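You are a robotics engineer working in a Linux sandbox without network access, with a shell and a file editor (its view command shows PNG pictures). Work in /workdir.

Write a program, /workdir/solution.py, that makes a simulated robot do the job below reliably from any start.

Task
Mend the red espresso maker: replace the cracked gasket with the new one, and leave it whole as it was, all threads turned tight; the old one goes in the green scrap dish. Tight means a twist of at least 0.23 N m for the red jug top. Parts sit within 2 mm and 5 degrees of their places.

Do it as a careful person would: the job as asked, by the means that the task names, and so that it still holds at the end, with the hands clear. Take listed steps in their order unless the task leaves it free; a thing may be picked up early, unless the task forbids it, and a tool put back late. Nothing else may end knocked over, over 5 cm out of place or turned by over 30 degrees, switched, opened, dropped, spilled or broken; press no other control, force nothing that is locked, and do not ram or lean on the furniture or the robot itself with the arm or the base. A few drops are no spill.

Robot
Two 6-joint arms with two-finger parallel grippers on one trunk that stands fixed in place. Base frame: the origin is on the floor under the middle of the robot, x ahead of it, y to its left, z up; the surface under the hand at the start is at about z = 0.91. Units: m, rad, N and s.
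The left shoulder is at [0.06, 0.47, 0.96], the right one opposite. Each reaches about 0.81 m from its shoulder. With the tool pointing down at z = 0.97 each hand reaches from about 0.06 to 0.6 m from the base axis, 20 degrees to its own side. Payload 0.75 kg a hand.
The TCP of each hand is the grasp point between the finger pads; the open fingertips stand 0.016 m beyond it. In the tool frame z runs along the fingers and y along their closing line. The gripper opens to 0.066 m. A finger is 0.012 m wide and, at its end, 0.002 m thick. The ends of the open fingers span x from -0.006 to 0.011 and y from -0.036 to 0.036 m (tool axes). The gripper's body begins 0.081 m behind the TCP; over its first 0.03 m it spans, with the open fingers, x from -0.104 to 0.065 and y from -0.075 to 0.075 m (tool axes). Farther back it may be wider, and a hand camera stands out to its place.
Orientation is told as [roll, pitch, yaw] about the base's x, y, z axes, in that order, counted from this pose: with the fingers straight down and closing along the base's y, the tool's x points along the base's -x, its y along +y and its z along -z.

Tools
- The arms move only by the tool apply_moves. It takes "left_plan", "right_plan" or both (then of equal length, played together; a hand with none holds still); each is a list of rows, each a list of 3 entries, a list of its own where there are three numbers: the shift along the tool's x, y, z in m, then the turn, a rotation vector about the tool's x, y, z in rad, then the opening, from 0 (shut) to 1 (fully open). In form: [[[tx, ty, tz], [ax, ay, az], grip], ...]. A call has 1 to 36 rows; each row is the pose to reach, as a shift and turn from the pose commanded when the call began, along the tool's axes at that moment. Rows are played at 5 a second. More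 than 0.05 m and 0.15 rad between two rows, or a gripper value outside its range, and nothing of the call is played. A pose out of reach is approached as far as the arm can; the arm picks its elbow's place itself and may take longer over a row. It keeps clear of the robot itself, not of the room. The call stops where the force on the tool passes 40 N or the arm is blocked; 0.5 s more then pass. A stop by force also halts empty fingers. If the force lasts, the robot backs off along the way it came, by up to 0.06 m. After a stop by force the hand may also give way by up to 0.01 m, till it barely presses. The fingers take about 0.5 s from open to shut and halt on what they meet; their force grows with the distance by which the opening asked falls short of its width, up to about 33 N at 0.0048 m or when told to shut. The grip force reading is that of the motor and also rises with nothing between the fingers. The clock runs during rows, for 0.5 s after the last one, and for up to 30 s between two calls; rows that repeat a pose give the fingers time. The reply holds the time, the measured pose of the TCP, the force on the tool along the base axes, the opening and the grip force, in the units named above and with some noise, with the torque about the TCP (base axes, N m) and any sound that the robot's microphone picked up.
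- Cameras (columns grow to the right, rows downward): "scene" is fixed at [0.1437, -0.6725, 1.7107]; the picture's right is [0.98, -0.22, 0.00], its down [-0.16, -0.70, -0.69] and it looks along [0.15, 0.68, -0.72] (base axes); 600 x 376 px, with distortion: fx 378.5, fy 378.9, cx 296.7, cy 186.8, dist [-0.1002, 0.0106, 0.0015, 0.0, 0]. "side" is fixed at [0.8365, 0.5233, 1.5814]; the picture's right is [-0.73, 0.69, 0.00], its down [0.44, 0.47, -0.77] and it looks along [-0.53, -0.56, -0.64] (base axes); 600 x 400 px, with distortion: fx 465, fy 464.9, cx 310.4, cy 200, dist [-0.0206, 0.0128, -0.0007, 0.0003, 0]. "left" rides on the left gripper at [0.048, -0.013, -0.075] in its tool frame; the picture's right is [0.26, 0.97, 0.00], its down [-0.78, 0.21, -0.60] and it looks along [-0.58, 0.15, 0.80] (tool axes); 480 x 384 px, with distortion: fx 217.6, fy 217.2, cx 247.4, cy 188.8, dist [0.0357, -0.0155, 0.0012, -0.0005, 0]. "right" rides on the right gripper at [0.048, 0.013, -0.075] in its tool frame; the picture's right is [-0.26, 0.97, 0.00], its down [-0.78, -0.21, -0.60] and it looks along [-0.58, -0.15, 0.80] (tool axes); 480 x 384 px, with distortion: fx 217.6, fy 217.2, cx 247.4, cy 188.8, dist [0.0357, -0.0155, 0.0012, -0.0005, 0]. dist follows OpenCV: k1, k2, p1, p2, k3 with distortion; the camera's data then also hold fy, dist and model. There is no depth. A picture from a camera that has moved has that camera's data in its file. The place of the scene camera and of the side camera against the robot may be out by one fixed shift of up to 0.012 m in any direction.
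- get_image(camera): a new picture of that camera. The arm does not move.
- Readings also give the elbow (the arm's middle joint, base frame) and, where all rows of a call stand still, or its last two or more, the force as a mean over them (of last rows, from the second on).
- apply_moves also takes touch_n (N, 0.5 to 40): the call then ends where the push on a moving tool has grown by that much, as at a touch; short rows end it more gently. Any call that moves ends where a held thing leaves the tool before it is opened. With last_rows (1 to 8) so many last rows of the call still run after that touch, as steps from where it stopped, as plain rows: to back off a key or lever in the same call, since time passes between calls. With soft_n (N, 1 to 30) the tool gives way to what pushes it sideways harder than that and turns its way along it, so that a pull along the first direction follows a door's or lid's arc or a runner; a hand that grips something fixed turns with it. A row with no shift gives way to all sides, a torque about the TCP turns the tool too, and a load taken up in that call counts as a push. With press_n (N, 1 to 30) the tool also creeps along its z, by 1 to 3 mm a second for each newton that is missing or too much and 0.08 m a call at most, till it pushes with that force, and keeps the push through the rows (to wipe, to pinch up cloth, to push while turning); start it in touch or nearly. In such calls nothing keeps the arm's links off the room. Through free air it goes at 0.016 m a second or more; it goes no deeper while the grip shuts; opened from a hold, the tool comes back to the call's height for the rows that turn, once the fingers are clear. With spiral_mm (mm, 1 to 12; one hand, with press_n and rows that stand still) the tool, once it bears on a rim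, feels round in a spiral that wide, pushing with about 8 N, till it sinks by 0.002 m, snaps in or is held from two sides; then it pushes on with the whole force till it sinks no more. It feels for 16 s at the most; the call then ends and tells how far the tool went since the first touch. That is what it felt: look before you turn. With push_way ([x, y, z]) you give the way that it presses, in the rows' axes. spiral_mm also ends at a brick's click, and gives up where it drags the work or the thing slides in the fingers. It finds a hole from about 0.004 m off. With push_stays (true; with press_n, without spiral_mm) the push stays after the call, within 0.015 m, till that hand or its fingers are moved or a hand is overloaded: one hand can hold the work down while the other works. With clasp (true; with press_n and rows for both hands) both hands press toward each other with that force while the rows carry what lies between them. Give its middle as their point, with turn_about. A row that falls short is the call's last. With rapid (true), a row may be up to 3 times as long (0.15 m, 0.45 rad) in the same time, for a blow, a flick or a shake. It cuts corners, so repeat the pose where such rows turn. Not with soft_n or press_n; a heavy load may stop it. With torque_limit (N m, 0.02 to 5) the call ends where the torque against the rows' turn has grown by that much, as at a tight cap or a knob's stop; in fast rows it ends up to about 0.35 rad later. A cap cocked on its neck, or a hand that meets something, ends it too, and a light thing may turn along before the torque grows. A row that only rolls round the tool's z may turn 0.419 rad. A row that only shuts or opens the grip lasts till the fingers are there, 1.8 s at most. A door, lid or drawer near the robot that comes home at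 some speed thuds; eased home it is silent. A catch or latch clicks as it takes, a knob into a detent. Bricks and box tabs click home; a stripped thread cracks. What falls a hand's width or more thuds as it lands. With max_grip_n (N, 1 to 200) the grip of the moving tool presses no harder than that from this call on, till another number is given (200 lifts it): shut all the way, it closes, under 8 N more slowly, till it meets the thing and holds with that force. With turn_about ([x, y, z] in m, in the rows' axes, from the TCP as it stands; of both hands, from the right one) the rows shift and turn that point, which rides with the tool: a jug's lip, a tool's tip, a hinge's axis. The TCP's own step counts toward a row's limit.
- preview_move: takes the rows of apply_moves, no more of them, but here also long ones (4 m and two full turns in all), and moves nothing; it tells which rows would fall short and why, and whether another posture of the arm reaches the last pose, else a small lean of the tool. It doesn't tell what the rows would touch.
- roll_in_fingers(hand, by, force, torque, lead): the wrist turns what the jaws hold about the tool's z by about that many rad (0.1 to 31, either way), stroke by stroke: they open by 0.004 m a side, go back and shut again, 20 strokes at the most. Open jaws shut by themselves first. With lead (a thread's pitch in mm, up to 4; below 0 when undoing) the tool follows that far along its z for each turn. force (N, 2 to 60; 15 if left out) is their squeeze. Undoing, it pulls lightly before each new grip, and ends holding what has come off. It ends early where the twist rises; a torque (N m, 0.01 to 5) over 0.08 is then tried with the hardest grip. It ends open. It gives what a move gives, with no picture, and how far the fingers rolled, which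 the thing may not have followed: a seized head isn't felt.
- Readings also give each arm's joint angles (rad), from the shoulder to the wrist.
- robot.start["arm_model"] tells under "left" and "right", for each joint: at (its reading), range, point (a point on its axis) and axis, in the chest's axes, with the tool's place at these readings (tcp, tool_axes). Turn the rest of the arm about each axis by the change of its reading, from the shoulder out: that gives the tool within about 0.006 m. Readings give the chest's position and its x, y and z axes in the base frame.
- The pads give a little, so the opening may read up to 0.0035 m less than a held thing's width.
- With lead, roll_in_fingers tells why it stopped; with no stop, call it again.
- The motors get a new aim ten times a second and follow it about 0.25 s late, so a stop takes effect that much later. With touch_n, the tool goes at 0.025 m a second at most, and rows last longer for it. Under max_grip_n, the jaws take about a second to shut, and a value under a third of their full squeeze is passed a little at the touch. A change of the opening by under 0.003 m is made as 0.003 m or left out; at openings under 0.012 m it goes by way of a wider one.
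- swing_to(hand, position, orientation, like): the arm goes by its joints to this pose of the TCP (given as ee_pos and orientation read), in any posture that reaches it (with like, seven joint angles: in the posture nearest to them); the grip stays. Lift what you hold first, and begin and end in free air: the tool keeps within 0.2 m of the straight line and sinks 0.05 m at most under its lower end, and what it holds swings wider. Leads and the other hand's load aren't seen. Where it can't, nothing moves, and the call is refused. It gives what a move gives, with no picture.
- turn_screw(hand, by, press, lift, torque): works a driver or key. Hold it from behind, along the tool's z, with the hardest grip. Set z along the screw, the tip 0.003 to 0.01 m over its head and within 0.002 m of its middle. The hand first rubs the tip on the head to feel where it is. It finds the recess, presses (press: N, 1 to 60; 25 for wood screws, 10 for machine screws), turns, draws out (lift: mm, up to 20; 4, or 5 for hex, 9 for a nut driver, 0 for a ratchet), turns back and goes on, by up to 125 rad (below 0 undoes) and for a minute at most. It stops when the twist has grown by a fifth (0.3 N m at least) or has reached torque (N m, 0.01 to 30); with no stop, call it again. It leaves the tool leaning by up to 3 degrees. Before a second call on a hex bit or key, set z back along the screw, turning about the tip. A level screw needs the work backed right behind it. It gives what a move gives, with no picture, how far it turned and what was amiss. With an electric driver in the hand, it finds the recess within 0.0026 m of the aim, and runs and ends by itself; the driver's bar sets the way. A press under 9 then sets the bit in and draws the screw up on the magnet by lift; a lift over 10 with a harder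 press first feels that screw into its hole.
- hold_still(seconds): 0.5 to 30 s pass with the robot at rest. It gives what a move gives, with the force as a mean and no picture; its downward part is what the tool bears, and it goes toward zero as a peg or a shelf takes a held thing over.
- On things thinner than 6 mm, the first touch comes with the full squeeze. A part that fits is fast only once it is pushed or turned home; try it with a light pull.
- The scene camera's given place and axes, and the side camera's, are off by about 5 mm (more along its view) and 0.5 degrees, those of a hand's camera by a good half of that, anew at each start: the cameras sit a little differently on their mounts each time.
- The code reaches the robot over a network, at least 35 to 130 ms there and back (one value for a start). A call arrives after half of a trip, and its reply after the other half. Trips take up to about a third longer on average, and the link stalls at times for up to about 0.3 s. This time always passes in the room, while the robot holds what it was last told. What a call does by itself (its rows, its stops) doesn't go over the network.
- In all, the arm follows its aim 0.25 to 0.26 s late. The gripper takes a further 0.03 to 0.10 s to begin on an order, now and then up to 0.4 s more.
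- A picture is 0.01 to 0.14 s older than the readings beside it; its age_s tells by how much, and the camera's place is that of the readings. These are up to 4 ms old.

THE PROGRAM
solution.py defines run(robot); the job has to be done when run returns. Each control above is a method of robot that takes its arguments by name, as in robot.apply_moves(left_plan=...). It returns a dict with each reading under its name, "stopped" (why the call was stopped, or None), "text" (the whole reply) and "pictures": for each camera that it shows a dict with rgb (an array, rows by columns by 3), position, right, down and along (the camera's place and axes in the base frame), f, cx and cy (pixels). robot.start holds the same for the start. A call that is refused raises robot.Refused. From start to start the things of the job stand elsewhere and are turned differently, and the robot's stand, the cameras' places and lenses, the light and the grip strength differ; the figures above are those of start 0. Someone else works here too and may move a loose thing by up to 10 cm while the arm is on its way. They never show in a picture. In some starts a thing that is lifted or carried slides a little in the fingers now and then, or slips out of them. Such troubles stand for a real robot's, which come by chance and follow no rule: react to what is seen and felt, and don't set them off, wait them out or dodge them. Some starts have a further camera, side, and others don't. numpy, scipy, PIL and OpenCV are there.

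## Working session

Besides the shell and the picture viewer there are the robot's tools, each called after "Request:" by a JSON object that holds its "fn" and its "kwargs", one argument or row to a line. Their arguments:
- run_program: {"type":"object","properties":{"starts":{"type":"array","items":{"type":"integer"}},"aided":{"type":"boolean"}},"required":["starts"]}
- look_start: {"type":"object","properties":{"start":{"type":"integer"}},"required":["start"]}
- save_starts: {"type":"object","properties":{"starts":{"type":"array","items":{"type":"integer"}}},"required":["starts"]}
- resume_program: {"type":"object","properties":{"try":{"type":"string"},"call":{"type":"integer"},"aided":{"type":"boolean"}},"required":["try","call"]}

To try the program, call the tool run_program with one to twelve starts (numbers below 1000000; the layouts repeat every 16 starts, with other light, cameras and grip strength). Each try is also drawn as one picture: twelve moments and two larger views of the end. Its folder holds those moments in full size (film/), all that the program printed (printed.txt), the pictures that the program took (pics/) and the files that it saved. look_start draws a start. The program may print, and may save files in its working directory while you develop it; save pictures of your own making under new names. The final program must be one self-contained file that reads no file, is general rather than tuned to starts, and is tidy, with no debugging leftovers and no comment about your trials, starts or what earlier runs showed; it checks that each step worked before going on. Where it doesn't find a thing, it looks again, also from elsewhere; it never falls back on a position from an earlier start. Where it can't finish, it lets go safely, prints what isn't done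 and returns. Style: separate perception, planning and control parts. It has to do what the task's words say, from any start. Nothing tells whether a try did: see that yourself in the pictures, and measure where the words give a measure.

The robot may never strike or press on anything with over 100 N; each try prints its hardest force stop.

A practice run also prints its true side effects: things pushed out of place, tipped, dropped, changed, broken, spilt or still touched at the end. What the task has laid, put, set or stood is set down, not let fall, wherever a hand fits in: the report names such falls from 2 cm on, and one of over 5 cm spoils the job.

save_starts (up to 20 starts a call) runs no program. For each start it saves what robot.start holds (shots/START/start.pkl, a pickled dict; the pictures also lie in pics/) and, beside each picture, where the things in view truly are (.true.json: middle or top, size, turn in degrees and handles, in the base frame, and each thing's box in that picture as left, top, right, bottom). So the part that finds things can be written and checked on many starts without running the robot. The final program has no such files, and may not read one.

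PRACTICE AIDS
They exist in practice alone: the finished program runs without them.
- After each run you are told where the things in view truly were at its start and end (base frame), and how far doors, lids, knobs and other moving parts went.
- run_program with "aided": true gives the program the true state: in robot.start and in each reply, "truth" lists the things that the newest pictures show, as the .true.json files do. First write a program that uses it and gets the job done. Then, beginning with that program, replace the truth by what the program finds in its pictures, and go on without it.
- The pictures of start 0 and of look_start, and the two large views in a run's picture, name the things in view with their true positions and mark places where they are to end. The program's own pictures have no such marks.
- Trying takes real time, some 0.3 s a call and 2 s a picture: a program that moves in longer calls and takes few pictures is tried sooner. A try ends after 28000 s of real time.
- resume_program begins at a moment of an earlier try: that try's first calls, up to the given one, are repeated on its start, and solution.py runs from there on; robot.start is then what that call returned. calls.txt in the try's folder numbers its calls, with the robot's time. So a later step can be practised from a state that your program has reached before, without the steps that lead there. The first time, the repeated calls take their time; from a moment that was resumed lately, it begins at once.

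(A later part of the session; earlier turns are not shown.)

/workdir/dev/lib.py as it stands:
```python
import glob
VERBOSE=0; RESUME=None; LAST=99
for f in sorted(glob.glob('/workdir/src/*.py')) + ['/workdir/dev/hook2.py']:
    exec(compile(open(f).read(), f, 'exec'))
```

Request:
{"fn": "run_program", "kwargs": {
  "starts": [1,2,3,4,6,11],
  "aided": true
}}

```text
start 1: the program ran to its end; ended at 806 s after 571 calls; force stops 0; side effects: none; picture: runs/049_start1/film.png
truly, at the start (base frame, m): two-cup boiler middle [0.381, 0.118, 0.939], turned -35.0 degrees; new gasket middle [0.332, -0.042, 0.932], turned -103.0 degrees; red jug top middle [0.372, 0.125, 1.013], turned -35.0 degrees; scrap top [0.441, 0.405, 0.914], turned -58.0 degrees; green scrap dish middle [0.441, 0.405, 0.919], turned -58.0 degrees; kitchen scale tare button middle [0.614, 0.185, 0.929], slid to -0.0 (shut 0.0, open 0.002); espresso cup middle [0.595, -0.27, 0.938], turned 150.0 degrees; spares box middle [0.332, -0.042, 0.92], turned -103.0 degrees; pantry cupboard drawer middle [0.49, 0.285, 0.781], slid to 0.0 (shut 0.0, open 0.475)
truly, at the end (base frame, m): two-cup boiler middle [0.383, 0.16, 0.939], turned -129.0 degrees; new gasket middle [0.332, -0.042, 0.932], turned -103.0 degrees; red jug top middle [0.391, 0.168, 1.013], turned -131.0 degrees; scrap top [0.441, 0.405, 0.914], turned -58.0 degrees; spares box middle [0.332, -0.042, 0.92], turned -103.0 degrees; saucer middle [0.65, 0.05, 0.918], turned -90.0 degrees; kitchen scale tare button middle [0.614, 0.185, 0.929], slid to -0.0 (shut 0.0, open 0.002); saucer middle [0.63, -0.09, 0.918], turned -90.0 degrees; green scrap dish middle [0.441, 0.405, 0.919], turned -58.0 degrees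; top cutlery unit drawer middle [0.49, -0.148, 0.78], slid to 0.0 (shut 0.0, open 0.475); pantry cupboard drawer middle [0.49, 0.285, 0.781], slid to 0.0 (shut 0.0, open 0.475); kitchen scale middle [0.7, 0.24, 0.919], turned -90.0 degrees; teaspoon middle [0.68, -0.175, 0.917], turned 5.0 degrees; espresso cup middle [0.595, -0.27, 0.938], turned 150.0 degrees; second cutlery unit drawer middle [0.49, -0.148, 0.637], slid to 0.0 (shut 0.0, open 0.475); mug middle [0.81, -0.06, 0.957], turned -140.0 degrees
truly, parts that move: kitchen scale tare button slides from 0 (shut) to 2 (open) mm: -0 at the start, -0 to -0 on the way, -0 at the end; pantry cupboard drawer slides from 0 (shut) to 475 (open) mm: 0 at the start, 0 to 0 on the way, 0 at the end; top cutlery unit drawer slides from 0 (shut) to 475 (open) mm: 0 at the start, 0 to 0 on the way, 0 at the end; second cutlery unit drawer slides from 0 (shut) to 475 (open) mm: 0 at the start, 0 to 0 on the way, 0 at the end
4 T [0.374, 0.145, 1.014] y-29.0 t0 [0.96, 1.067] T [0.384, 0.139, 0.939] y-100.0 t0 [0.91, 0.968]
90 twirl 3.4765 0.1267 0.0007
102 twirl 3.4765 0.0597 0.0004
103 TOP (96.0, -97.0, [0.964, 1.072], 1.018)
105 == STEP 2 test pics 22 376s clock 155.9000
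113 twirl -3.7350 0.0533 -0.0030
125 twirl -3.7350 0.0896 -0.0024
130 valve (379.0 141.5 h0.0 t0.0 y77) 35.8640
130 setup left (379.0 141.5 h0.0 t0.0 y77) 108.0000
149 holder 0.0624
177 FINE -1 35:09 33:14 29:09 27:09 24:08 23:11 20:07 17:13 14:15 11:03 9:17 6:23 4:24 1:27 0:47 (-108.0, [0.959, 1.067], 1.013) 0.0624
202 FINE 1 1:34 6:34 12:10 15:27 20:19 25:15 30:04 45:05 58:06 72:04 (-107.0, [0.96, 1.067], 1.014) 0.0624
208 == STEP 3 b pics 39 833s clock 295.6000
223 twirl 4.4004 0.1042 0.0018
237 twirl 4.4004 0.1425 0.0017
238 TOP (195.0, -91.0, [0.965, 1.073], 1.019)
240 LIFTED (195.0, -91.0, [0.968, 1.075], 1.022)
244 SET (160.0, -91.0, [0.965, 1.073], 1.019)
246 == STEP 4 test pics 44 949s clock 353.8000
255 twirl -4.3459 0.1523 -0.0035
268 twirl -4.3459 0.0978 -0.0033
273 valve (374.5 153.9 h0.0 t0.0 y79) 33.7291
273 setup left (374.5 153.9 h0.0 t0.0 y79) 108.0000
293 holder 0.0622
328 FINE -1 32:05 29:01 27:04 23:11 20:03 18:11 14:05 12:06 9:08 6:02 3:09 0:02 -3:05 -6:05 -9:00 -11:08 -16:01 -17:01 -19:10 -20:13 -20:33 -21:40 -21:52 (-109.0, [0.959, 1.067], 1.013) 0.0619
341 SETBACK the jug has moved
344 valve (377.0 155.1 h0.0 t0.0 y70) -18.9473
344 setup left (377.0 155.1 h0.0 t0.0 y70) 108.0000
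363 holder 0.0626
378 FINE -1 -20:08 -20:20 -21:58 (-110.0, [0.959, 1.067], 1.013) 0.0626
388 SETBACK the jug has moved
398 valve (377.7 154.7 h0.0 t0.0 y69) -19.1737
398 setup left (377.7 154.7 h0.0 t0.0 y69) 108.0000
418 holder 0.0629
431 FINE -1 -21:07 -21:19 -21:55 (-111.0, [0.959, 1.067], 1.013) 0.0629
441 SETBACK the jug has moved
451 valve (377.1 152.8 h0.0 t0.0 y68) -18.7266
451 setup left (377.1 152.8 h0.0 t0.0 y68) 108.0000
469 holder 0.0629
482 FINE -1 -21:00 -20:30 -20:61 (-114.0, [0.959, 1.067], 1.013) 0.0629
492 SETBACK the jug has moved
502 valve (377.7 152.6 h0.0 t0.0 y66) -19.4127
502 setup left (377.7 152.6 h0.0 t0.0 y66) 108.0000
527    settle True 11 [-0.6  0.1 -0.3] mm [-0.   0.3  0.2] deg
528 holder 0.0636
546 FINE -1 -21:06 -21:27 -21:23 -20:27 -21:35 -21:42 -21:61 (-127.0, [0.959, 1.067], 1.013) 0.0617
565 FINE 1 -20:34 -15:10 -11:08 -6:11 -2:18 (-129.0, [0.96, 1.067], 1.013) 0.0605
571 == DONE pics 108 2216s
571 TIME 2216 cpu 67 {'swing_to': 412, 'get_image': 175, 'apply_moves': 1564}

start 2: the program ran to its end; ended at 511 s after 363 calls; force stops 0; side effects: none; picture: runs/049_start2/film.png
truly, at the start (base frame, m): two-cup boiler middle [0.358, 0.191, 0.939], turned -116.0 degrees; new gasket middle [0.386, -0.037, 0.932], turned -52.0 degrees; red jug top middle [0.363, 0.201, 1.013], turned -116.0 degrees; scrap top [0.364, 0.348, 0.914], turned -105.0 degrees; green scrap dish middle [0.364, 0.348, 0.919], turned -105.0 degrees; kitchen scale tare button middle [0.614, 0.185, 0.929], slid to -0.0 (shut 0.0, open 0.002); espresso cup middle [0.595, -0.27, 0.938], turned 150.0 degrees; pantry cupboard drawer middle [0.49, 0.285, 0.781], slid to 0.0 (shut 0.0, open 0.475); spares box middle [0.386, -0.037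, 0.92], turned -52.0 degrees
truly, at the end (base frame, m): two-cup boiler middle [0.35, 0.204, 0.939], turned 170.0 degrees; new gasket middle [0.386, -0.037, 0.932], turned -52.0 degrees; red jug top middle [0.362, 0.205, 1.013], turned -170.0 degrees; scrap top [0.364, 0.348, 0.914], turned -105.0 degrees; green scrap dish middle [0.364, 0.348, 0.919], turned -105.0 degrees; spares box middle [0.386, -0.037, 0.92], turned -52.0 degrees; kitchen scale tare button middle [0.614, 0.185, 0.929], slid to -0.0 (shut 0.0, open 0.002); pantry cupboard drawer middle [0.49, 0.285, 0.781], slid to 0.0 (shut 0.0, open 0.475); kitchen scale middle [0.7, 0.24, 0.919], turned -90.0 degrees; saucer middle [0.65, 0.05, 0.918], turned -90.0 degrees; top cutlery unit drawer middle [0.49, -0.148, 0.78], slid to 0.0 (shut 0.0, open 0.475); saucer middle [0.63, -0.09, 0.918], turned -90.0 degrees
truly, parts that move: kitchen scale tare button slides from 0 (shut) to 2 (open) mm: -0 at the start, -0 to -0 on the way, -0 at the end; pantry cupboard drawer slides from 0 (shut) to 475 (open) mm: 0 at the start, 0 to 0 on the way, 0 at the end; top cutlery unit drawer slides from 0 (shut) to 475 (open) mm: 0 at the start, 0 to 0 on the way, 0 at the end
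.9091
14 == STEP 1 a pics 7 43s clock 17.9000
14 setup left (356.8 190.2 h0.0 t0.0 y15) 48.0000
14 carry jug left True (356.8 190.2 h0.0 t0.0 y15)
31 jug height 0.0003
55 holder 0.0624
66 crank 0.1200 0.3526 0.0624 T [0.367, 0.196, 1.013] y-158.0 t0 [0.959, 1.067] T [0.356, 0.192, 0.939] y-164.0 t0 [0.91, 0.968]
67 crank 0.2400 0.2430 0.0624 T [0.366, 0.197, 1.013] y-150.0 t0 [0.96, 1.067] T [0.356, 0.192, 0.939] y-164.0 t0 [0.91, 0.968]
68 crank 0.3600 0.1965 0.0624 T [0.365, 0.198, 1.013] y-143.0 t0 [0.96, 1.067] T [0.356, 0.192, 0.939] y-164.0 t0 [0.91, 0.968]
69 crank 0.4800 0.1123 0.0624 T [0.364, 0.199, 1.013] y-135.0 t0 [0.96, 1.067] T [0.356, 0.192, 0.939] y-164.0 t0 [0.91, 0.968]
70 crank 0.7800 0.1418 0.0624 T [0.362, 0.201, 1.013] y-118.0 t0 [0.96, 1.067] T [0.356, 0.192, 0.939] y-164.0 t0 [0.91, 0.968]
71 crank 1.0800 0.0945 0.0624 T [0.358, 0.203, 1.014] y-100.0 t0 [0.96, 1.067] T [0.356, 0.192, 0.939] y-164.0 t0 [0.91, 0.968]
72 crank 1.2500 0.1538 0.0624 T [0.356, 0.203, 1.014] y-91.0 t0 [0.96, 1.067] T [0.356, 0.191, 0.939] y-164.0 t0 [0.91, 0.968]
88 twirl 3.4811 0.0783 -0.0001
101 twirl 3.4811 0.1223 -0.0006
102 TOP (85.0, -159.0, [0.964, 1.072], 1.018)
104 == STEP 2 test pics 22 367s clock 155.0000
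114 twirl -3.7350 0.1079 -0.0028
129 twirl -3.7350 0.1103 -0.0026
134 valve (350.3 193.9 h0.0 t0.0 y10) 31.0084
134 setup left (350.3 193.9 h0.0 t0.0 y10) 36.0000
153 holder 0.0630
181 FINE -1 29:04 27:07 23:09 22:14 20:11 18:18 15:16 14:27 10:20 8:31 5:30 4:37 1:34 0:35 0:44 0:50 (-178.0, [0.959, 1.067], 1.013) 0.0620
205 FINE 1 1:34 6:25 11:23 15:32 19:23 24:14 31:04 44:06 59:07 72:06 (-177.0, [0.96, 1.067], 1.014) 0.0620
211 == STEP 3 b pics 39 810s clock 299.7000
224 twirl 4.4641 0.1001 0.0007
238 twirl 4.4641 0.1681 0.0009
239 TOP (196.0, -164.0, [0.965, 1.073], 1.019)
241 LIFTED (196.0, -164.0, [0.967, 1.074], 1.021)
248 SET (181.0, 177.0, [0.965, 1.073], 1.019)
250 == STEP 4 test pics 44 939s clock 357.3000
261 twirl -4.3459 0.1191 -0.0032
277 twirl -4.3459 0.0764 -0.0031
282 valve (347.8 201.0 h0.0 t0.0 y-10) 51.8468
282 setup left (347.8 201.0 h0.0 t0.0 y-10) 30.0000
304 holder 0.0634
338 FINE -1 51:03 49:06 44:10 42:03 41:03 37:06 35:14 32:10 28:09 26:09 24:10 22:15 19:12 17:12 15:20 12:22 10:26 7:28 4:30 1:25 -1:44 0:83 (168.0, [0.959, 1.067], 1.013) 0.0634
357 FINE 1 1:36 5:33 9:28 15:20 20:06 (169.0, [0.96, 1.067], 1.013) 0.0630
363 == DONE pics 61 1377s
363 TIME 1377 cpu 39 {'swing_to': 186, 'get_image': 94, 'apply_moves': 1058}

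start 3: the program ran to its end; ended at 774 s after 516 calls; force stops 0; side effects: none; picture: runs/049_start3/film.png
truly, at the start (base frame, m): two-cup boiler middle [0.451, 0.159, 0.939], turned -105.0 degrees; new gasket middle [0.334, 0.035, 0.932], turned -101.0 degrees; red jug top middle [0.454, 0.17, 1.013], turned -105.0 degrees; scrap top [0.463, 0.33, 0.914], turned 15.0 degrees; green scrap dish middle [0.463, 0.33, 0.919], turned 15.0 degrees; kitchen scale tare button middle [0.614, 0.235, 0.929], slid to -0.0 (shut 0.0, open 0.002); spares box middle [0.334, 0.035, 0.92], turned -101.0 degrees; pantry cupboard drawer middle [0.49, 0.335, 0.781], slid to 0.0 (shut 0.0, open 0.475); espresso cup middle [0.595, -0.22, 0.938], turned 150.0 degrees; kitchen scale middle [0.7, 0.29, 0.919], turned -90.0 degrees
truly, at the end (base frame, m): two-cup boiler middle [0.426, 0.17, 0.939], turned -130.0 degrees; new gasket middle [0.334, 0.035, 0.932], turned -101.0 degrees; filter plate middle [0.338, 0.117, 0.913], turned -132.0 degrees; red jug top middle [0.431, 0.18, 1.013], turned -115.0 degrees; scrap top [0.462, 0.33, 0.914], turned 15.0 degrees; green scrap dish middle [0.462, 0.33, 0.919], turned 15.0 degrees; pantry cupboard drawer middle [0.49, 0.335, 0.781], slid to 0.0 (shut 0.0, open 0.475)
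truly, parts that move: kitchen scale tare button slides from 0 (shut) to 2 (open) mm: -0 at the start, -0 to -0 on the way, -0 at the end; pantry cupboard drawer slides from 0 (shut) to 475 (open) mm: 0 at the start, 0 to 0 on the way, 0 at the end; top cutlery unit drawer slides from 0 (shut) to 475 (open) mm: 0 at the start, 0 to 0 on the way, 0 at the end; second cutlery unit drawer slides from 0 (shut) to 475 (open) mm: 0 at the start, 0 to 0 on the way, 0 at the end
 y-118.0 t0 [0.91, 0.968]
69 crank 1.2500 0.1074 0.0625 T [0.417, 0.171, 1.014] y-46.0 t0 [0.96, 1.067] T [0.425, 0.163, 0.939] y-118.0 t0 [0.91, 0.968]
88 twirl 4.3904 0.0798 0.0019
100 twirl 4.3904 0.1123 0.0011
103 band [-0.08 -0.08 -0.08 -0.07 -0.07 -0.09 -0.02  0.15  0.42  0.54  0.44  0.23  0.06 -0.   -0.02 -0.03  0.01  0.06  0.08]
110 jug height -0.0001
114 == STEP 2 plate pics 26 408s clock 171.5000
114 carry plate left True (335.0 120.0 h3.1 t0.0 y45)
134 == STEP 3 scrap pics 30 467s clock 202.0000
150    settle True 8 [-0.5  0.1 -0. ] mm [ 0.4  0.5 -0.1] deg
151 pinch 0.0006 0.0619 0.0624 0.0036 12.5000
152 STOPPED stopped in row 3 (left hand): the held thing left the tool; the commanded pose is now the measured one
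160 pinch 0.0009 0.0618 0.0617 0.0041 13.8000
170 pinch 0.0012 0.0615 0.0625 0.0043 12.2000
174 carry old gasket left True (459.0 332.0 h7.5 t0.0 y15)
192 == STEP 4 jug pics 39 652s clock 288.8000
194 valve (430.1 169.9 h0.0 t0.0 y54) None
194 carry jug left True (430.1 169.9 h6.0 t0.0 y-126)
221    settle True 12 [-0.3 -0.2  0. ] mm [ 0.2 -0.3 -0. ] deg
223 jug height 0.0008
227 == STEP 5 test pics 46 764s clock 343.2000
240 twirl -4.3459 0.0969 -0.0027
253 twirl -4.3459 0.0973 -0.0031
258 valve (430.7 171.9 h0.0 t0.0 y53) 44.1649
258 setup left (430.7 171.9 h0.0 t0.0 y53) 90.0000
276 holder 0.0628
308 FINE -1 42:04 40:06 36:03 34:04 30:06 27:03 24:03 22:11 20:09 18:14 15:15 13:16 10:18 7:23 5:31 2:29 -1:32 -3:38 -3:75 (-128.0, [0.959, 1.067], 1.013) 0.0628
332 FINE 1 -2:35 3:33 7:28 11:26 17:20 22:12 26:07 41:07 55:10 69:04 (-127.0, [0.96, 1.067], 1.014) 0.0628
338 == STEP 6 off pics 63 1196s clock 504.2000
350 twirl 4.4133 0.1119 0.0013
363 twirl 4.4133 0.1153 -0.0003
373 jug height -0.0002
377 == STEP 7 jug pics 71 1313s clock 568.0000
379 valve (428.2 169.9 h0.0 t0.0 y57) None
379 carry jug left True (428.2 169.9 h6.0 t0.0 y-123)
401 jug height 0.0033
405 == STEP 8 test pics 78 1404s clock 613.0000
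417 twirl -4.3459 0.0853 -0.0027
431 twirl -4.3459 0.0755 -0.0031
436 valve (425.6 173.0 h0.0 t0.0 y49) 51.2996
436 setup left (425.6 173.0 h0.0 t0.0 y49) 90.0000
456 holder 0.0632
489 FINE -1 51:01 48:07 45:07 43:11 39:01 37:02 33:04 30:07 28:06 25:06 23:04 20:08 17:08 15:10 13:09 10:19 8:20 5:26 2:23 -1:26 -3:34 -3:71 (-132.0, [0.959, 1.067], 1.013) 0.0632
508 FINE 1 -2:28 1:45 6:37 10:27 15:21 (-130.0, [0.96, 1.067], 1.013) 0.0628
516 == DONE pics 95 1778s
516 TIME 1778 cpu 58 {'swing_to': 229, 'get_image': 160, 'apply_moves': 1331}

start 4: the program ran to its end; ended at 784 s after 544 calls; force stops 0; side effects: none; picture: runs/049_start4/film.png
truly, at the start (base frame, m): two-cup boiler middle [0.355, 0.215, 0.939], turned -54.0 degrees; new gasket middle [0.316, -0.045, 0.932], turned -87.0 degrees; red jug top middle [0.348, 0.224, 1.013], turned -54.0 degrees; scrap top [0.393, 0.355, 0.914], turned -74.0 degrees; green scrap dish middle [0.393, 0.355, 0.919], turned -74.0 degrees; espresso cup middle [0.595, -0.27, 0.938], turned 150.0 degrees; pantry cupboard drawer middle [0.49, 0.285, 0.781], slid to 0.0 (shut 0.0, open 0.475)
truly, at the end (base frame, m): two-cup boiler middle [0.333, 0.203, 0.939], turned -172.0 degrees; new gasket middle [0.316, -0.045, 0.932], turned -87.0 degrees; red jug top middle [0.344, 0.199, 1.013], turned 159.0 degrees; scrap top [0.393, 0.355, 0.914], turned -74.0 degrees; green scrap dish middle [0.393, 0.355, 0.919], turned -74.0 degrees; espresso cup middle [0.595, -0.27, 0.938], turned 150.0 degrees
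truly, parts that move: pantry cupboard drawer slides from 0 (shut) to 475 (open) mm: 0 at the start, 0 to 0 on the way, 0 at the end; kitchen scale tare button slides from 0 (shut) to 2 (open) mm: -0 at the start, -0 to -0 on the way, -0 at the end; top cutlery unit drawer slides from 0 (shut) to 475 (open) mm: 0 at the start, 0 to 0 on the way, 0 at the end
 t0 [0.96, 1.067] T [0.353, 0.216, 0.939] y-164.0 t0 [0.91, 0.968]
99 twirl 4.3890 0.1282 0.0023
111 twirl 4.3890 0.1520 0.0005
114 band [-0.1  -0.09 -0.09 -0.1  -0.1  -0.09 -0.05  0.07  0.3   0.45  0.38  0.21  0.05 -0.03 -0.04 -0.03 -0.02 -0.01  0.01]
122 jug height -0.0004
126 == STEP 2 plate pics 26 433s clock 189.8000
126 carry plate left True (515.0 450.0 h3.1 t0.0 y60)
146 == STEP 3 jug pics 30 495s clock 218.7000
148 valve (353.8 216.8 h0.0 t0.0 y19) None
148 carry jug left True (353.8 216.8 h6.0 t0.0 y-161)
170 jug height 0.0007
174 == STEP 4 test pics 37 589s clock 261.0000
184 twirl -4.3459 0.0957 -0.0031
196 twirl -4.3459 0.1622 -0.0031
201 valve (353.9 215.6 h0.0 t0.0 y16) 46.5520
201 setup left (353.9 215.6 h0.0 t0.0 y16) 42.0000
223    settle True 12 [0.6 0.5 0.9] mm [ 0.4  0.6 -0.3] deg
230 holder 0.0631
262 FINE -1 46:04 42:05 39:09 35:06 34:10 30:03 28:06 26:01 23:06 22:09 19:13 17:11 15:23 12:25 9:26 7:26 4:35 1:32 -1:34 -1:35 -1:52 (-171.0, [0.959, 1.067], 1.013) 0.0619
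286 FINE 1 0:29 4:30 9:25 14:16 19:18 24:13 29:10 43:06 57:10 72:06 (-171.0, [0.96, 1.067], 1.014) 0.0619
292 == STEP 5 off pics 54 1061s clock 423.6000
305 twirl 4.4522 0.0704 0.0010
317 twirl 4.4522 0.2121 -0.0001
329 jug height -0.0006
333 == STEP 6 plate pics 62 1194s clock 485.2000
333 carry plate left True (341.8 203.5 h64.4 t0.0 y21)
365 centre 0.0559
379    settle True 7 [0.3 0.1 0.1] mm [-0.3  0.7 -0.4] deg
380 centre 0.0559
383 == STEP 7 jug pics 70 1343s clock 561.2000
385 valve (339.2 204.7 h0.0 t0.0 y13) None
385 carry jug left True (339.2 204.7 h6.0 t0.0 y-167)
388 SETBACK the jug has moved
390 valve (339.2 204.7 h0.0 t0.0 y12) None
390 carry jug left True (339.2 204.7 h6.0 t0.0 y-168)
413    settle True 8 [-0.1 -0.5 -0.5] mm [-0.1  0.   0. ] deg
415 jug height 0.0007
419 == STEP 8 test pics 79 1454s clock 615.9000
430 twirl -4.3459 0.0538 -0.0030
443 twirl -4.3459 0.1008 -0.0028
448 valve (337.8 202.9 h0.0 t0.0 y8) 47.9085
448 setup left (337.8 202.9 h0.0 t0.0 y8) 36.0000
469 holder 0.0627
517 FINE -1 49:03 48:06 44:00 42:09 39:02 37:04 33:04 29:02 25:04 24:09 20:04 16:07 15:08 13:09 10:06 8:01 4:09 -1:04 -2:08 -4:03 -6:03 -10:04 -12:06 -16:08 -19:05 -21:03 -24:07 -26:06 -30:04 -32:03 -35:02 -38:02 -41:02 -44:03 -47:13 -48:33 -49:47 (-172.0, [0.959, 1.067], 1.013) 0.0623
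536 FINE 1 -48:11 -44:07 -39:07 -35:10 -30:11 (-172.0, [0.959, 1.066], 1.013) 0.0623
544 == DONE pics 96 1964s
544 TIME 1964 cpu 60 {'swing_to': 250, 'get_image': 152, 'apply_moves': 1504}

start 6: the program ran to its end; ended at 540 s after 379 calls; force stops 0; side effects: none; picture: runs/049_start6/film.png
truly, at the start (base frame, m): two-cup boiler middle [0.346, 0.201, 0.939], turned -146.0 degrees; new gasket middle [0.325, 0.072, 0.932], turned -80.0 degrees; red jug top middle [0.355, 0.207, 1.013], turned -146.0 degrees; scrap top [0.339, 0.379, 0.914], turned 178.0 degrees; green scrap dish middle [0.339, 0.379, 0.919], turned 178.0 degrees; spares box middle [0.325, 0.072, 0.92], turned -80.0 degrees
truly, at the end (base frame, m): two-cup boiler middle [0.329, 0.217, 0.939], turned -170.0 degrees; new gasket middle [0.325, 0.072, 0.932], turned -80.0 degrees; red jug top middle [0.34, 0.217, 1.013], turned -178.0 degrees; scrap top [0.339, 0.379, 0.914], turned 178.0 degrees; spares box middle [0.325, 0.072, 0.92], turned -80.0 degrees; green scrap dish middle [0.339, 0.379, 0.919], turned 178.0 degrees; kitchen scale tare button middle [0.614, 0.285, 0.929], slid to -0.0 (shut 0.0, open 0.002); saucer middle [0.65, 0.15, 0.918], turned -90.0 degrees; pantry cupboard drawer middle [0.49, 0.385, 0.781], slid to 0.0 (shut 0.0, open 0.475); top cutlery unit drawer middle [0.49, -0.048, 0.78], slid to 0.0 (shut 0.0, open 0.475); saucer middle [0.63, 0.01, 0.918], turned -90.0 degrees; kitchen scale middle [0.7, 0.34, 0.919], turned -90.0 degrees
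truly, parts that move: kitchen scale tare button slides from 0 (shut) to 2 (open) mm: -0 at the start, -0 to -0 on the way, -0 at the end; pantry cupboard drawer slides from 0 (shut) to 475 (open) mm: 0 at the start, 0 to 0 on the way, 0 at the end; top cutlery unit drawer slides from 0 (shut) to 475 (open) mm: 0 at the start, 0 to 0 on the way, 0 at the end
.067] T [0.344, 0.203, 0.939] y177.0 t0 [0.91, 0.968]
70 crank 0.2400 0.2367 0.0622 T [0.355, 0.205, 1.013] y-170.0 t0 [0.959, 1.067] T [0.344, 0.203, 0.939] y177.0 t0 [0.91, 0.968]
71 crank 0.3600 0.1764 0.0622 T [0.354, 0.206, 1.013] y-163.0 t0 [0.96, 1.067] T [0.343, 0.203, 0.939] y177.0 t0 [0.91, 0.968]
72 crank 0.4800 0.1096 0.0622 T [0.354, 0.207, 1.013] y-156.0 t0 [0.96, 1.067] T [0.343, 0.203, 0.939] y177.0 t0 [0.91, 0.968]
73 crank 0.7800 0.0973 0.0622 T [0.352, 0.21, 1.013] y-138.0 t0 [0.96, 1.067] T [0.343, 0.203, 0.939] y177.0 t0 [0.91, 0.968]
74 crank 1.0800 0.0420 0.0622 T [0.349, 0.212, 1.014] y-121.0 t0 [0.96, 1.067] T [0.343, 0.203, 0.939] y177.0 t0 [0.91, 0.968]
75 crank 1.2500 0.0364 0.0622 T [0.347, 0.213, 1.014] y-111.0 t0 [0.96, 1.067] T [0.343, 0.203, 0.939] y177.0 t0 [0.91, 0.968]
91 twirl 4.3880 0.0859 -0.0001
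103 twirl 4.3880 0.1226 -0.0003
104 TOP (177.0, -172.0, [0.965, 1.072], 1.019)
106 LIFTED (177.0, -172.0, [0.983, 1.091], 1.037)
118    settle True 11 [-0.2 -0.4  0.3] mm [-0.4 -0.1  0.1] deg
119 SET (176.0, 154.0, [0.965, 1.073], 1.019)
121 == STEP 2 test pics 23 432s clock 179.6000
130 twirl -4.3459 0.0757 -0.0028
142 twirl -4.3459 0.0788 -0.0032
147 valve (341.5 208.0 h0.0 t0.0 y-28) 43.2083
147 setup left (335.0 210.0 h0.0 t0.0 y3) 36.0000
147 carry jug left True (335.0 210.0 h0.5 t0.0 y46)
162 jug height 0.0002
184 holder 0.0624
214 FINE -1 43:05 40:03 38:09 34:01 33:02 30:07 27:05 26:09 22:12 20:11 17:17 15:19 12:23 10:32 7:32 4:29 1:29 0:54 (-178.0, [0.959, 1.067], 1.013) 0.0624
239 FINE 1 1:28 5:34 10:27 15:19 20:19 25:09 30:09 44:07 60:08 73:08 (-178.0, [0.96, 1.067], 1.014) 0.0622
245 == STEP 3 b pics 45 912s clock 350.3000
257 twirl 4.4044 0.1032 -0.0002
269 twirl 4.4044 0.1463 -0.0002
270 TOP (190.0, -166.0, [0.965, 1.072], 1.019)
272 LIFTED (190.0, -166.0, [0.985, 1.092], 1.039)
276 SET (155.0, -166.0, [0.965, 1.072], 1.019)
278 == STEP 4 test pics 50 1028s clock 401.8000
287 twirl -4.3459 0.0970 -0.0032
299 twirl -4.3459 0.0741 -0.0030
305 valve (328.9 214.0 h0.0 t0.0 y10) 23.2453
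305 setup left (328.9 214.0 h0.0 t0.0 y10) 36.0000
321 holder 0.0622
353 FINE -1 23:05 20:03 18:03 16:02 11:07 10:08 7:04 4:05 1:07 -1:09 -3:14 -6:18 -10:14 -13:08 -16:04 -17:27 -19:33 -22:36 -24:32 -26:38 -27:47 (-172.0, [0.959, 1.067], 1.013) 0.0614
373 FINE 1 -26:28 -22:34 -17:37 -12:09 -8:24 (-170.0, [0.96, 1.067], 1.013) 0.0610
379 == DONE pics 67 1424s
379 TIME 1424 cpu 41 {'swing_to': 194, 'get_image': 112, 'apply_moves': 1078}

start 11: the program ran to its end; ended at 683 s after 467 calls; force stops 0; side effects: none; picture: runs/049_start11/film.png
truly, at the start (base frame, m): two-cup boiler middle [0.363, 0.39, 0.939], turned -139.0 degrees; new gasket middle [0.381, 0.019, 0.932], turned -79.0 degrees; red jug top middle [0.372, 0.398, 1.013], turned -139.0 degrees; scrap top [0.367, 0.252, 0.914], turned 97.0 degrees; green scrap dish middle [0.367, 0.252, 0.919], turned 97.0 degrees; pantry cupboard drawer middle [0.49, 0.335, 0.781], slid to 0.0 (shut 0.0, open 0.475); kitchen scale tare button middle [0.614, 0.235, 0.929], slid to -0.0 (shut 0.0, open 0.002); espresso cup middle [0.595, -0.22, 0.938], turned 150.0 degrees
truly, at the end (base frame, m): two-cup boiler middle [0.306, 0.128, 0.939], turned 180.0 degrees; new gasket middle [0.381, 0.019, 0.932], turned -79.0 degrees; red jug top middle [0.316, 0.121, 1.013], turned 145.0 degrees; scrap top [0.367, 0.252, 0.914], turned 97.0 degrees; spares box middle [0.381, 0.019, 0.92], turned -79.0 degrees; green scrap dish middle [0.367, 0.252, 0.919], turned 97.0 degrees; kitchen scale tare button middle [0.614, 0.235, 0.929], slid to -0.0 (shut 0.0, open 0.002); saucer middle [0.65, 0.1, 0.918], turned -90.0 degrees; saucer middle [0.63, -0.04, 0.918], turned -90.0 degrees; pantry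 cupboard drawer middle [0.49, 0.335, 0.781], slid to 0.0 (shut 0.0, open 0.475); top cutlery unit drawer middle [0.49, -0.098, 0.78], slid to 0.0 (shut 0.0, open 0.475); kitchen scale middle [0.7, 0.29, 0.919], turned -90.0 degrees
truly, parts that move: pantry cupboard drawer slides from 0 (shut) to 475 (open) mm: 0 at the start, 0 to 0 on the way, 0 at the end; kitchen scale tare button slides from 0 (shut) to 2 (open) mm: -0 at the start, -0 to -0 on the way, -0 at the end; top cutlery unit drawer slides from 0 (shut) to 475 (open) mm: 0 at the start, 0 to 0 on the way, 0 at the end
1.014] y-99.0 t0 [0.96, 1.067] T [0.311, 0.122, 0.939] y-171.0 t0 [0.91, 0.968]
79 twirl 4.3905 0.0896 0.0025
91 twirl 4.3905 0.1610 0.0006
92 TOP (193.0, -164.0, [0.965, 1.073], 1.019)
94 LIFTED (193.0, -164.0, [0.966, 1.073], 1.019)
105    settle True 10 [-0.  -0.1 -0.3] mm [-0.3  0.2 -0.2] deg
106 SET (177.0, 177.0, [0.965, 1.073], 1.019)
108 == STEP 2 test pics 23 416s clock 164.2000
120 twirl -4.3459 0.1396 -0.0029
134 twirl -4.3459 0.0391 -0.0032
139 valve (316.7 123.5 h0.0 t0.0 y-5) 43.7539
139 setup left (316.7 123.5 h0.0 t0.0 y-5) 24.0000
158 holder 0.0631
189 FINE -1 43:04 42:07 38:09 37:07 32:06 30:02 28:06 25:05 22:05 20:08 18:08 16:19 13:20 11:27 8:31 5:34 3:40 0:34 -3:35 -3:47 (174.0, [0.959, 1.067], 1.013) 0.0630
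190    not located right
214 FINE 1 -2:26 2:33 7:28 12:23 16:21 21:22 26:13 41:07 56:08 70:12 (174.0, [0.96, 1.067], 1.014) 0.0629
215    not located right
220 == STEP 3 b pics 40 865s clock 322.5000
232 twirl 4.4544 0.1009 0.0026
244 twirl 4.4544 0.2210 0.0018
245 TOP (204.0, -177.0, [0.965, 1.073], 1.019)
247 LIFTED (204.0, -177.0, [0.982, 1.089], 1.035)
268    settle False 20 [-0.2 -0.6 -0.7] mm [-0.2 -0.2  0. ] deg
269 SET (170.0, -177.0, [0.965, 1.073], 1.019)
271 == STEP 4 test pics 45 1052s clock 404.0000
281 twirl -4.3459 0.0770 -0.0031
294 twirl -4.3459 0.1374 -0.0032
299 valve (315.2 127.8 h0.0 t0.0 y0) 37.2050
299 setup left (315.2 127.8 h0.0 t0.0 y0) 30.0000
318 holder 0.0629
361 FINE -1 35:03 31:00 31:00 28:03 25:09 23:08 19:05 17:08 14:03 12:01 9:02 6:06 3:04 0:07 -3:02 -5:06 -7:10 -10:06 -13:08 -16:07 -19:08 -22:03 -25:09 -28:08 -30:07 -34:06 -38:06 -39:09 -42:04 -45:06 -46:28 -46:53 (179.0, [0.959, 1.067], 1.013) 0.0629
362    not located right
368 SETBACK swing_to was refused: it found no way there; nothing moved
371 valve (313.6 126.3 h0.0 t0.0 y-1) -45.7557
371 setup left (313.6 126.3 h0.0 t0.0 y-1) 24.0000
388 holder 0.0636
401 FINE -1 -48:12 -48:35 -49:58 (179.0, [0.959, 1.066], 1.013) 0.0636
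402    not located right
408 SETBACK swing_to was refused: it found no way there; nothing moved
413 valve (312.5 126.5 h0.0 t0.0 y-1) -48.0345
413 setup left (312.5 126.5 h0.0 t0.0 y-1) 24.0000
428 holder 0.0629
442 FINE -1 -49:03 -51:19 -53:40 -54:53 (-180.0, [0.959, 1.066], 1.013) 0.0624
443    not located right
461 FINE 1 -53:11 -48:04 -44:04 -39:10 -35:06 (180.0, [0.959, 1.066], 1.013) 0.0622
462    not located right
467 == DONE pics 80 1908s
467 TIME 1908 cpu 48 {'swing_to': 266, 'get_image': 141, 'apply_moves': 1447}
```

```bash
cd /workdir; cat dev/vw.py; grep -E "FINE" runs/049_start1/printed.txt runs/049_start4/printed.txt runs/049_start11/printed.txt runs/049_start3/printed.txt | cut -c1-60
```

```text
exec(open('/workdir/dev/lib.py').read())
def rundir(run): return sorted(glob.glob('/workdir/runs/%s*' % run))[-1]
def views(run): return fetch(rundir(run) + '/views.pkl')
def state(run, k='X'): return fetch(rundir(run) + '/state%s.pkl' % k)
def draw(v, sets=(), scale=2, crop=None, gamma=0.7):
    im = (255 * (v.rgb / 255.) ** gamma).astype(np.uint8)
    im = cv2.resize(im, None, fx=scale, fy=scale, interpolation=cv2.INTER_CUBIC)
    for pts, col in sets:
        for u in v.project(np.asarray(pts).reshape(-1, 3)):
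            if abs(u).max() < 5000: cv2.circle(im, tuple(((u + 0.5) * scale - 0.5).round().astype(int).tolist()), 1, col, -1)
    if crop is not None:
        c = ((v.project(crop[0]) + 0.5) * scale).astype(int); h = crop[1]
        im = cv2.copyMakeBorder(im, 2 * h, 2 * h, 2 * h, 2 * h, cv2.BORDER_CONSTANT)[c[1] + h:c[1] + 3 * h, c[0] + h:c[0] + 3 * h].copy()
    cv2.putText(im, '%s %s' % (getattr(v, 'n', ''), v.camera), (4, 14), 0, 0.5, (255, 255, 0), 1)
    return im
def sheet(ims, cols, out='/workdir/pics/m.png'):
    h = max(i.shape[0] for i in ims); w = max(i.shape[1] for i in ims)
    M = np.zeros((h * ((len(ims) + cols - 1) // cols), w * cols, 3), np.uint8)
    for k, i in enumerate(ims): M[k // cols * h:k // cols * h + i.shape[0], k % cols * w:k % cols * w + i.shape[1]] = i
    cv2.imwrite(out, M[..., ::-1])
if __name__ == '__main__' and len(sys.argv) > 2 and sys.argv[0].endswith('vw.py'):
    lo, hi = int(sys.argv[2]), int(sys.argv[3]); vs = [v for v in views(sys.argv[1]) if lo <= v.n <= hi]
    sheet([draw(v, scale=float(sys.argv[4]) if len(sys.argv) > 4 else 1) for v in vs], min(len(vs), int(sys.argv[5]) if len(sys.argv) > 5 else 4))
runs/049_start1/printed.txt:177 FINE -1 35:09 33:14 29:09 27
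runs/049_start1/printed.txt:202 FINE 1 1:34 6:34 12:10 15:27
runs/049_start1/printed.txt:328 FINE -1 32:05 29:01 27:04 23
runs/049_start1/printed.txt:378 FINE -1 -20:08 -20:20 -21:58
runs/049_start1/printed.txt:431 FINE -1 -21:07 -21:19 -21:55
runs/049_start1/printed.txt:482 FINE -1 -21:00 -20:30 -20:61
runs/049_start1/printed.txt:546 FINE -1 -21:06 -21:27 -21:23
runs/049_start1/printed.txt:565 FINE 1 -20:34 -15:10 -11:08 
runs/049_start4/printed.txt:262 FINE -1 46:04 42:05 39:09 35
runs/049_start4/printed.txt:286 FINE 1 0:29 4:30 9:25 14:16 
runs/049_start4/printed.txt:517 FINE -1 49:03 48:06 44:00 42
runs/049_start4/printed.txt:536 FINE 1 -48:11 -44:07 -39:07 
runs/049_start11/printed.txt:189 FINE -1 43:04 42:07 38:09 3
runs/049_start11/printed.txt:214 FINE 1 -2:26 2:33 7:28 12:2
runs/049_start11/printed.txt:361 FINE -1 35:03 31:00 31:00 2
runs/049_start11/printed.txt:401 FINE -1 -48:12 -48:35 -49:5
runs/049_start11/printed.txt:442 FINE -1 -49:03 -51:19 -53:4
runs/049_start11/printed.txt:461 FINE 1 -53:11 -48:04 -44:04
runs/049_start3/printed.txt:308 FINE -1 42:04 40:06 36:03 34
runs/049_start3/printed.txt:332 FINE 1 -2:35 3:33 7:28 11:26
runs/049_start3/printed.txt:489 FINE -1 51:01 48:07 45:07 43
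runs/049_start3/printed.txt:508 FINE 1 -2:28 1:45 6:37 10:27
```

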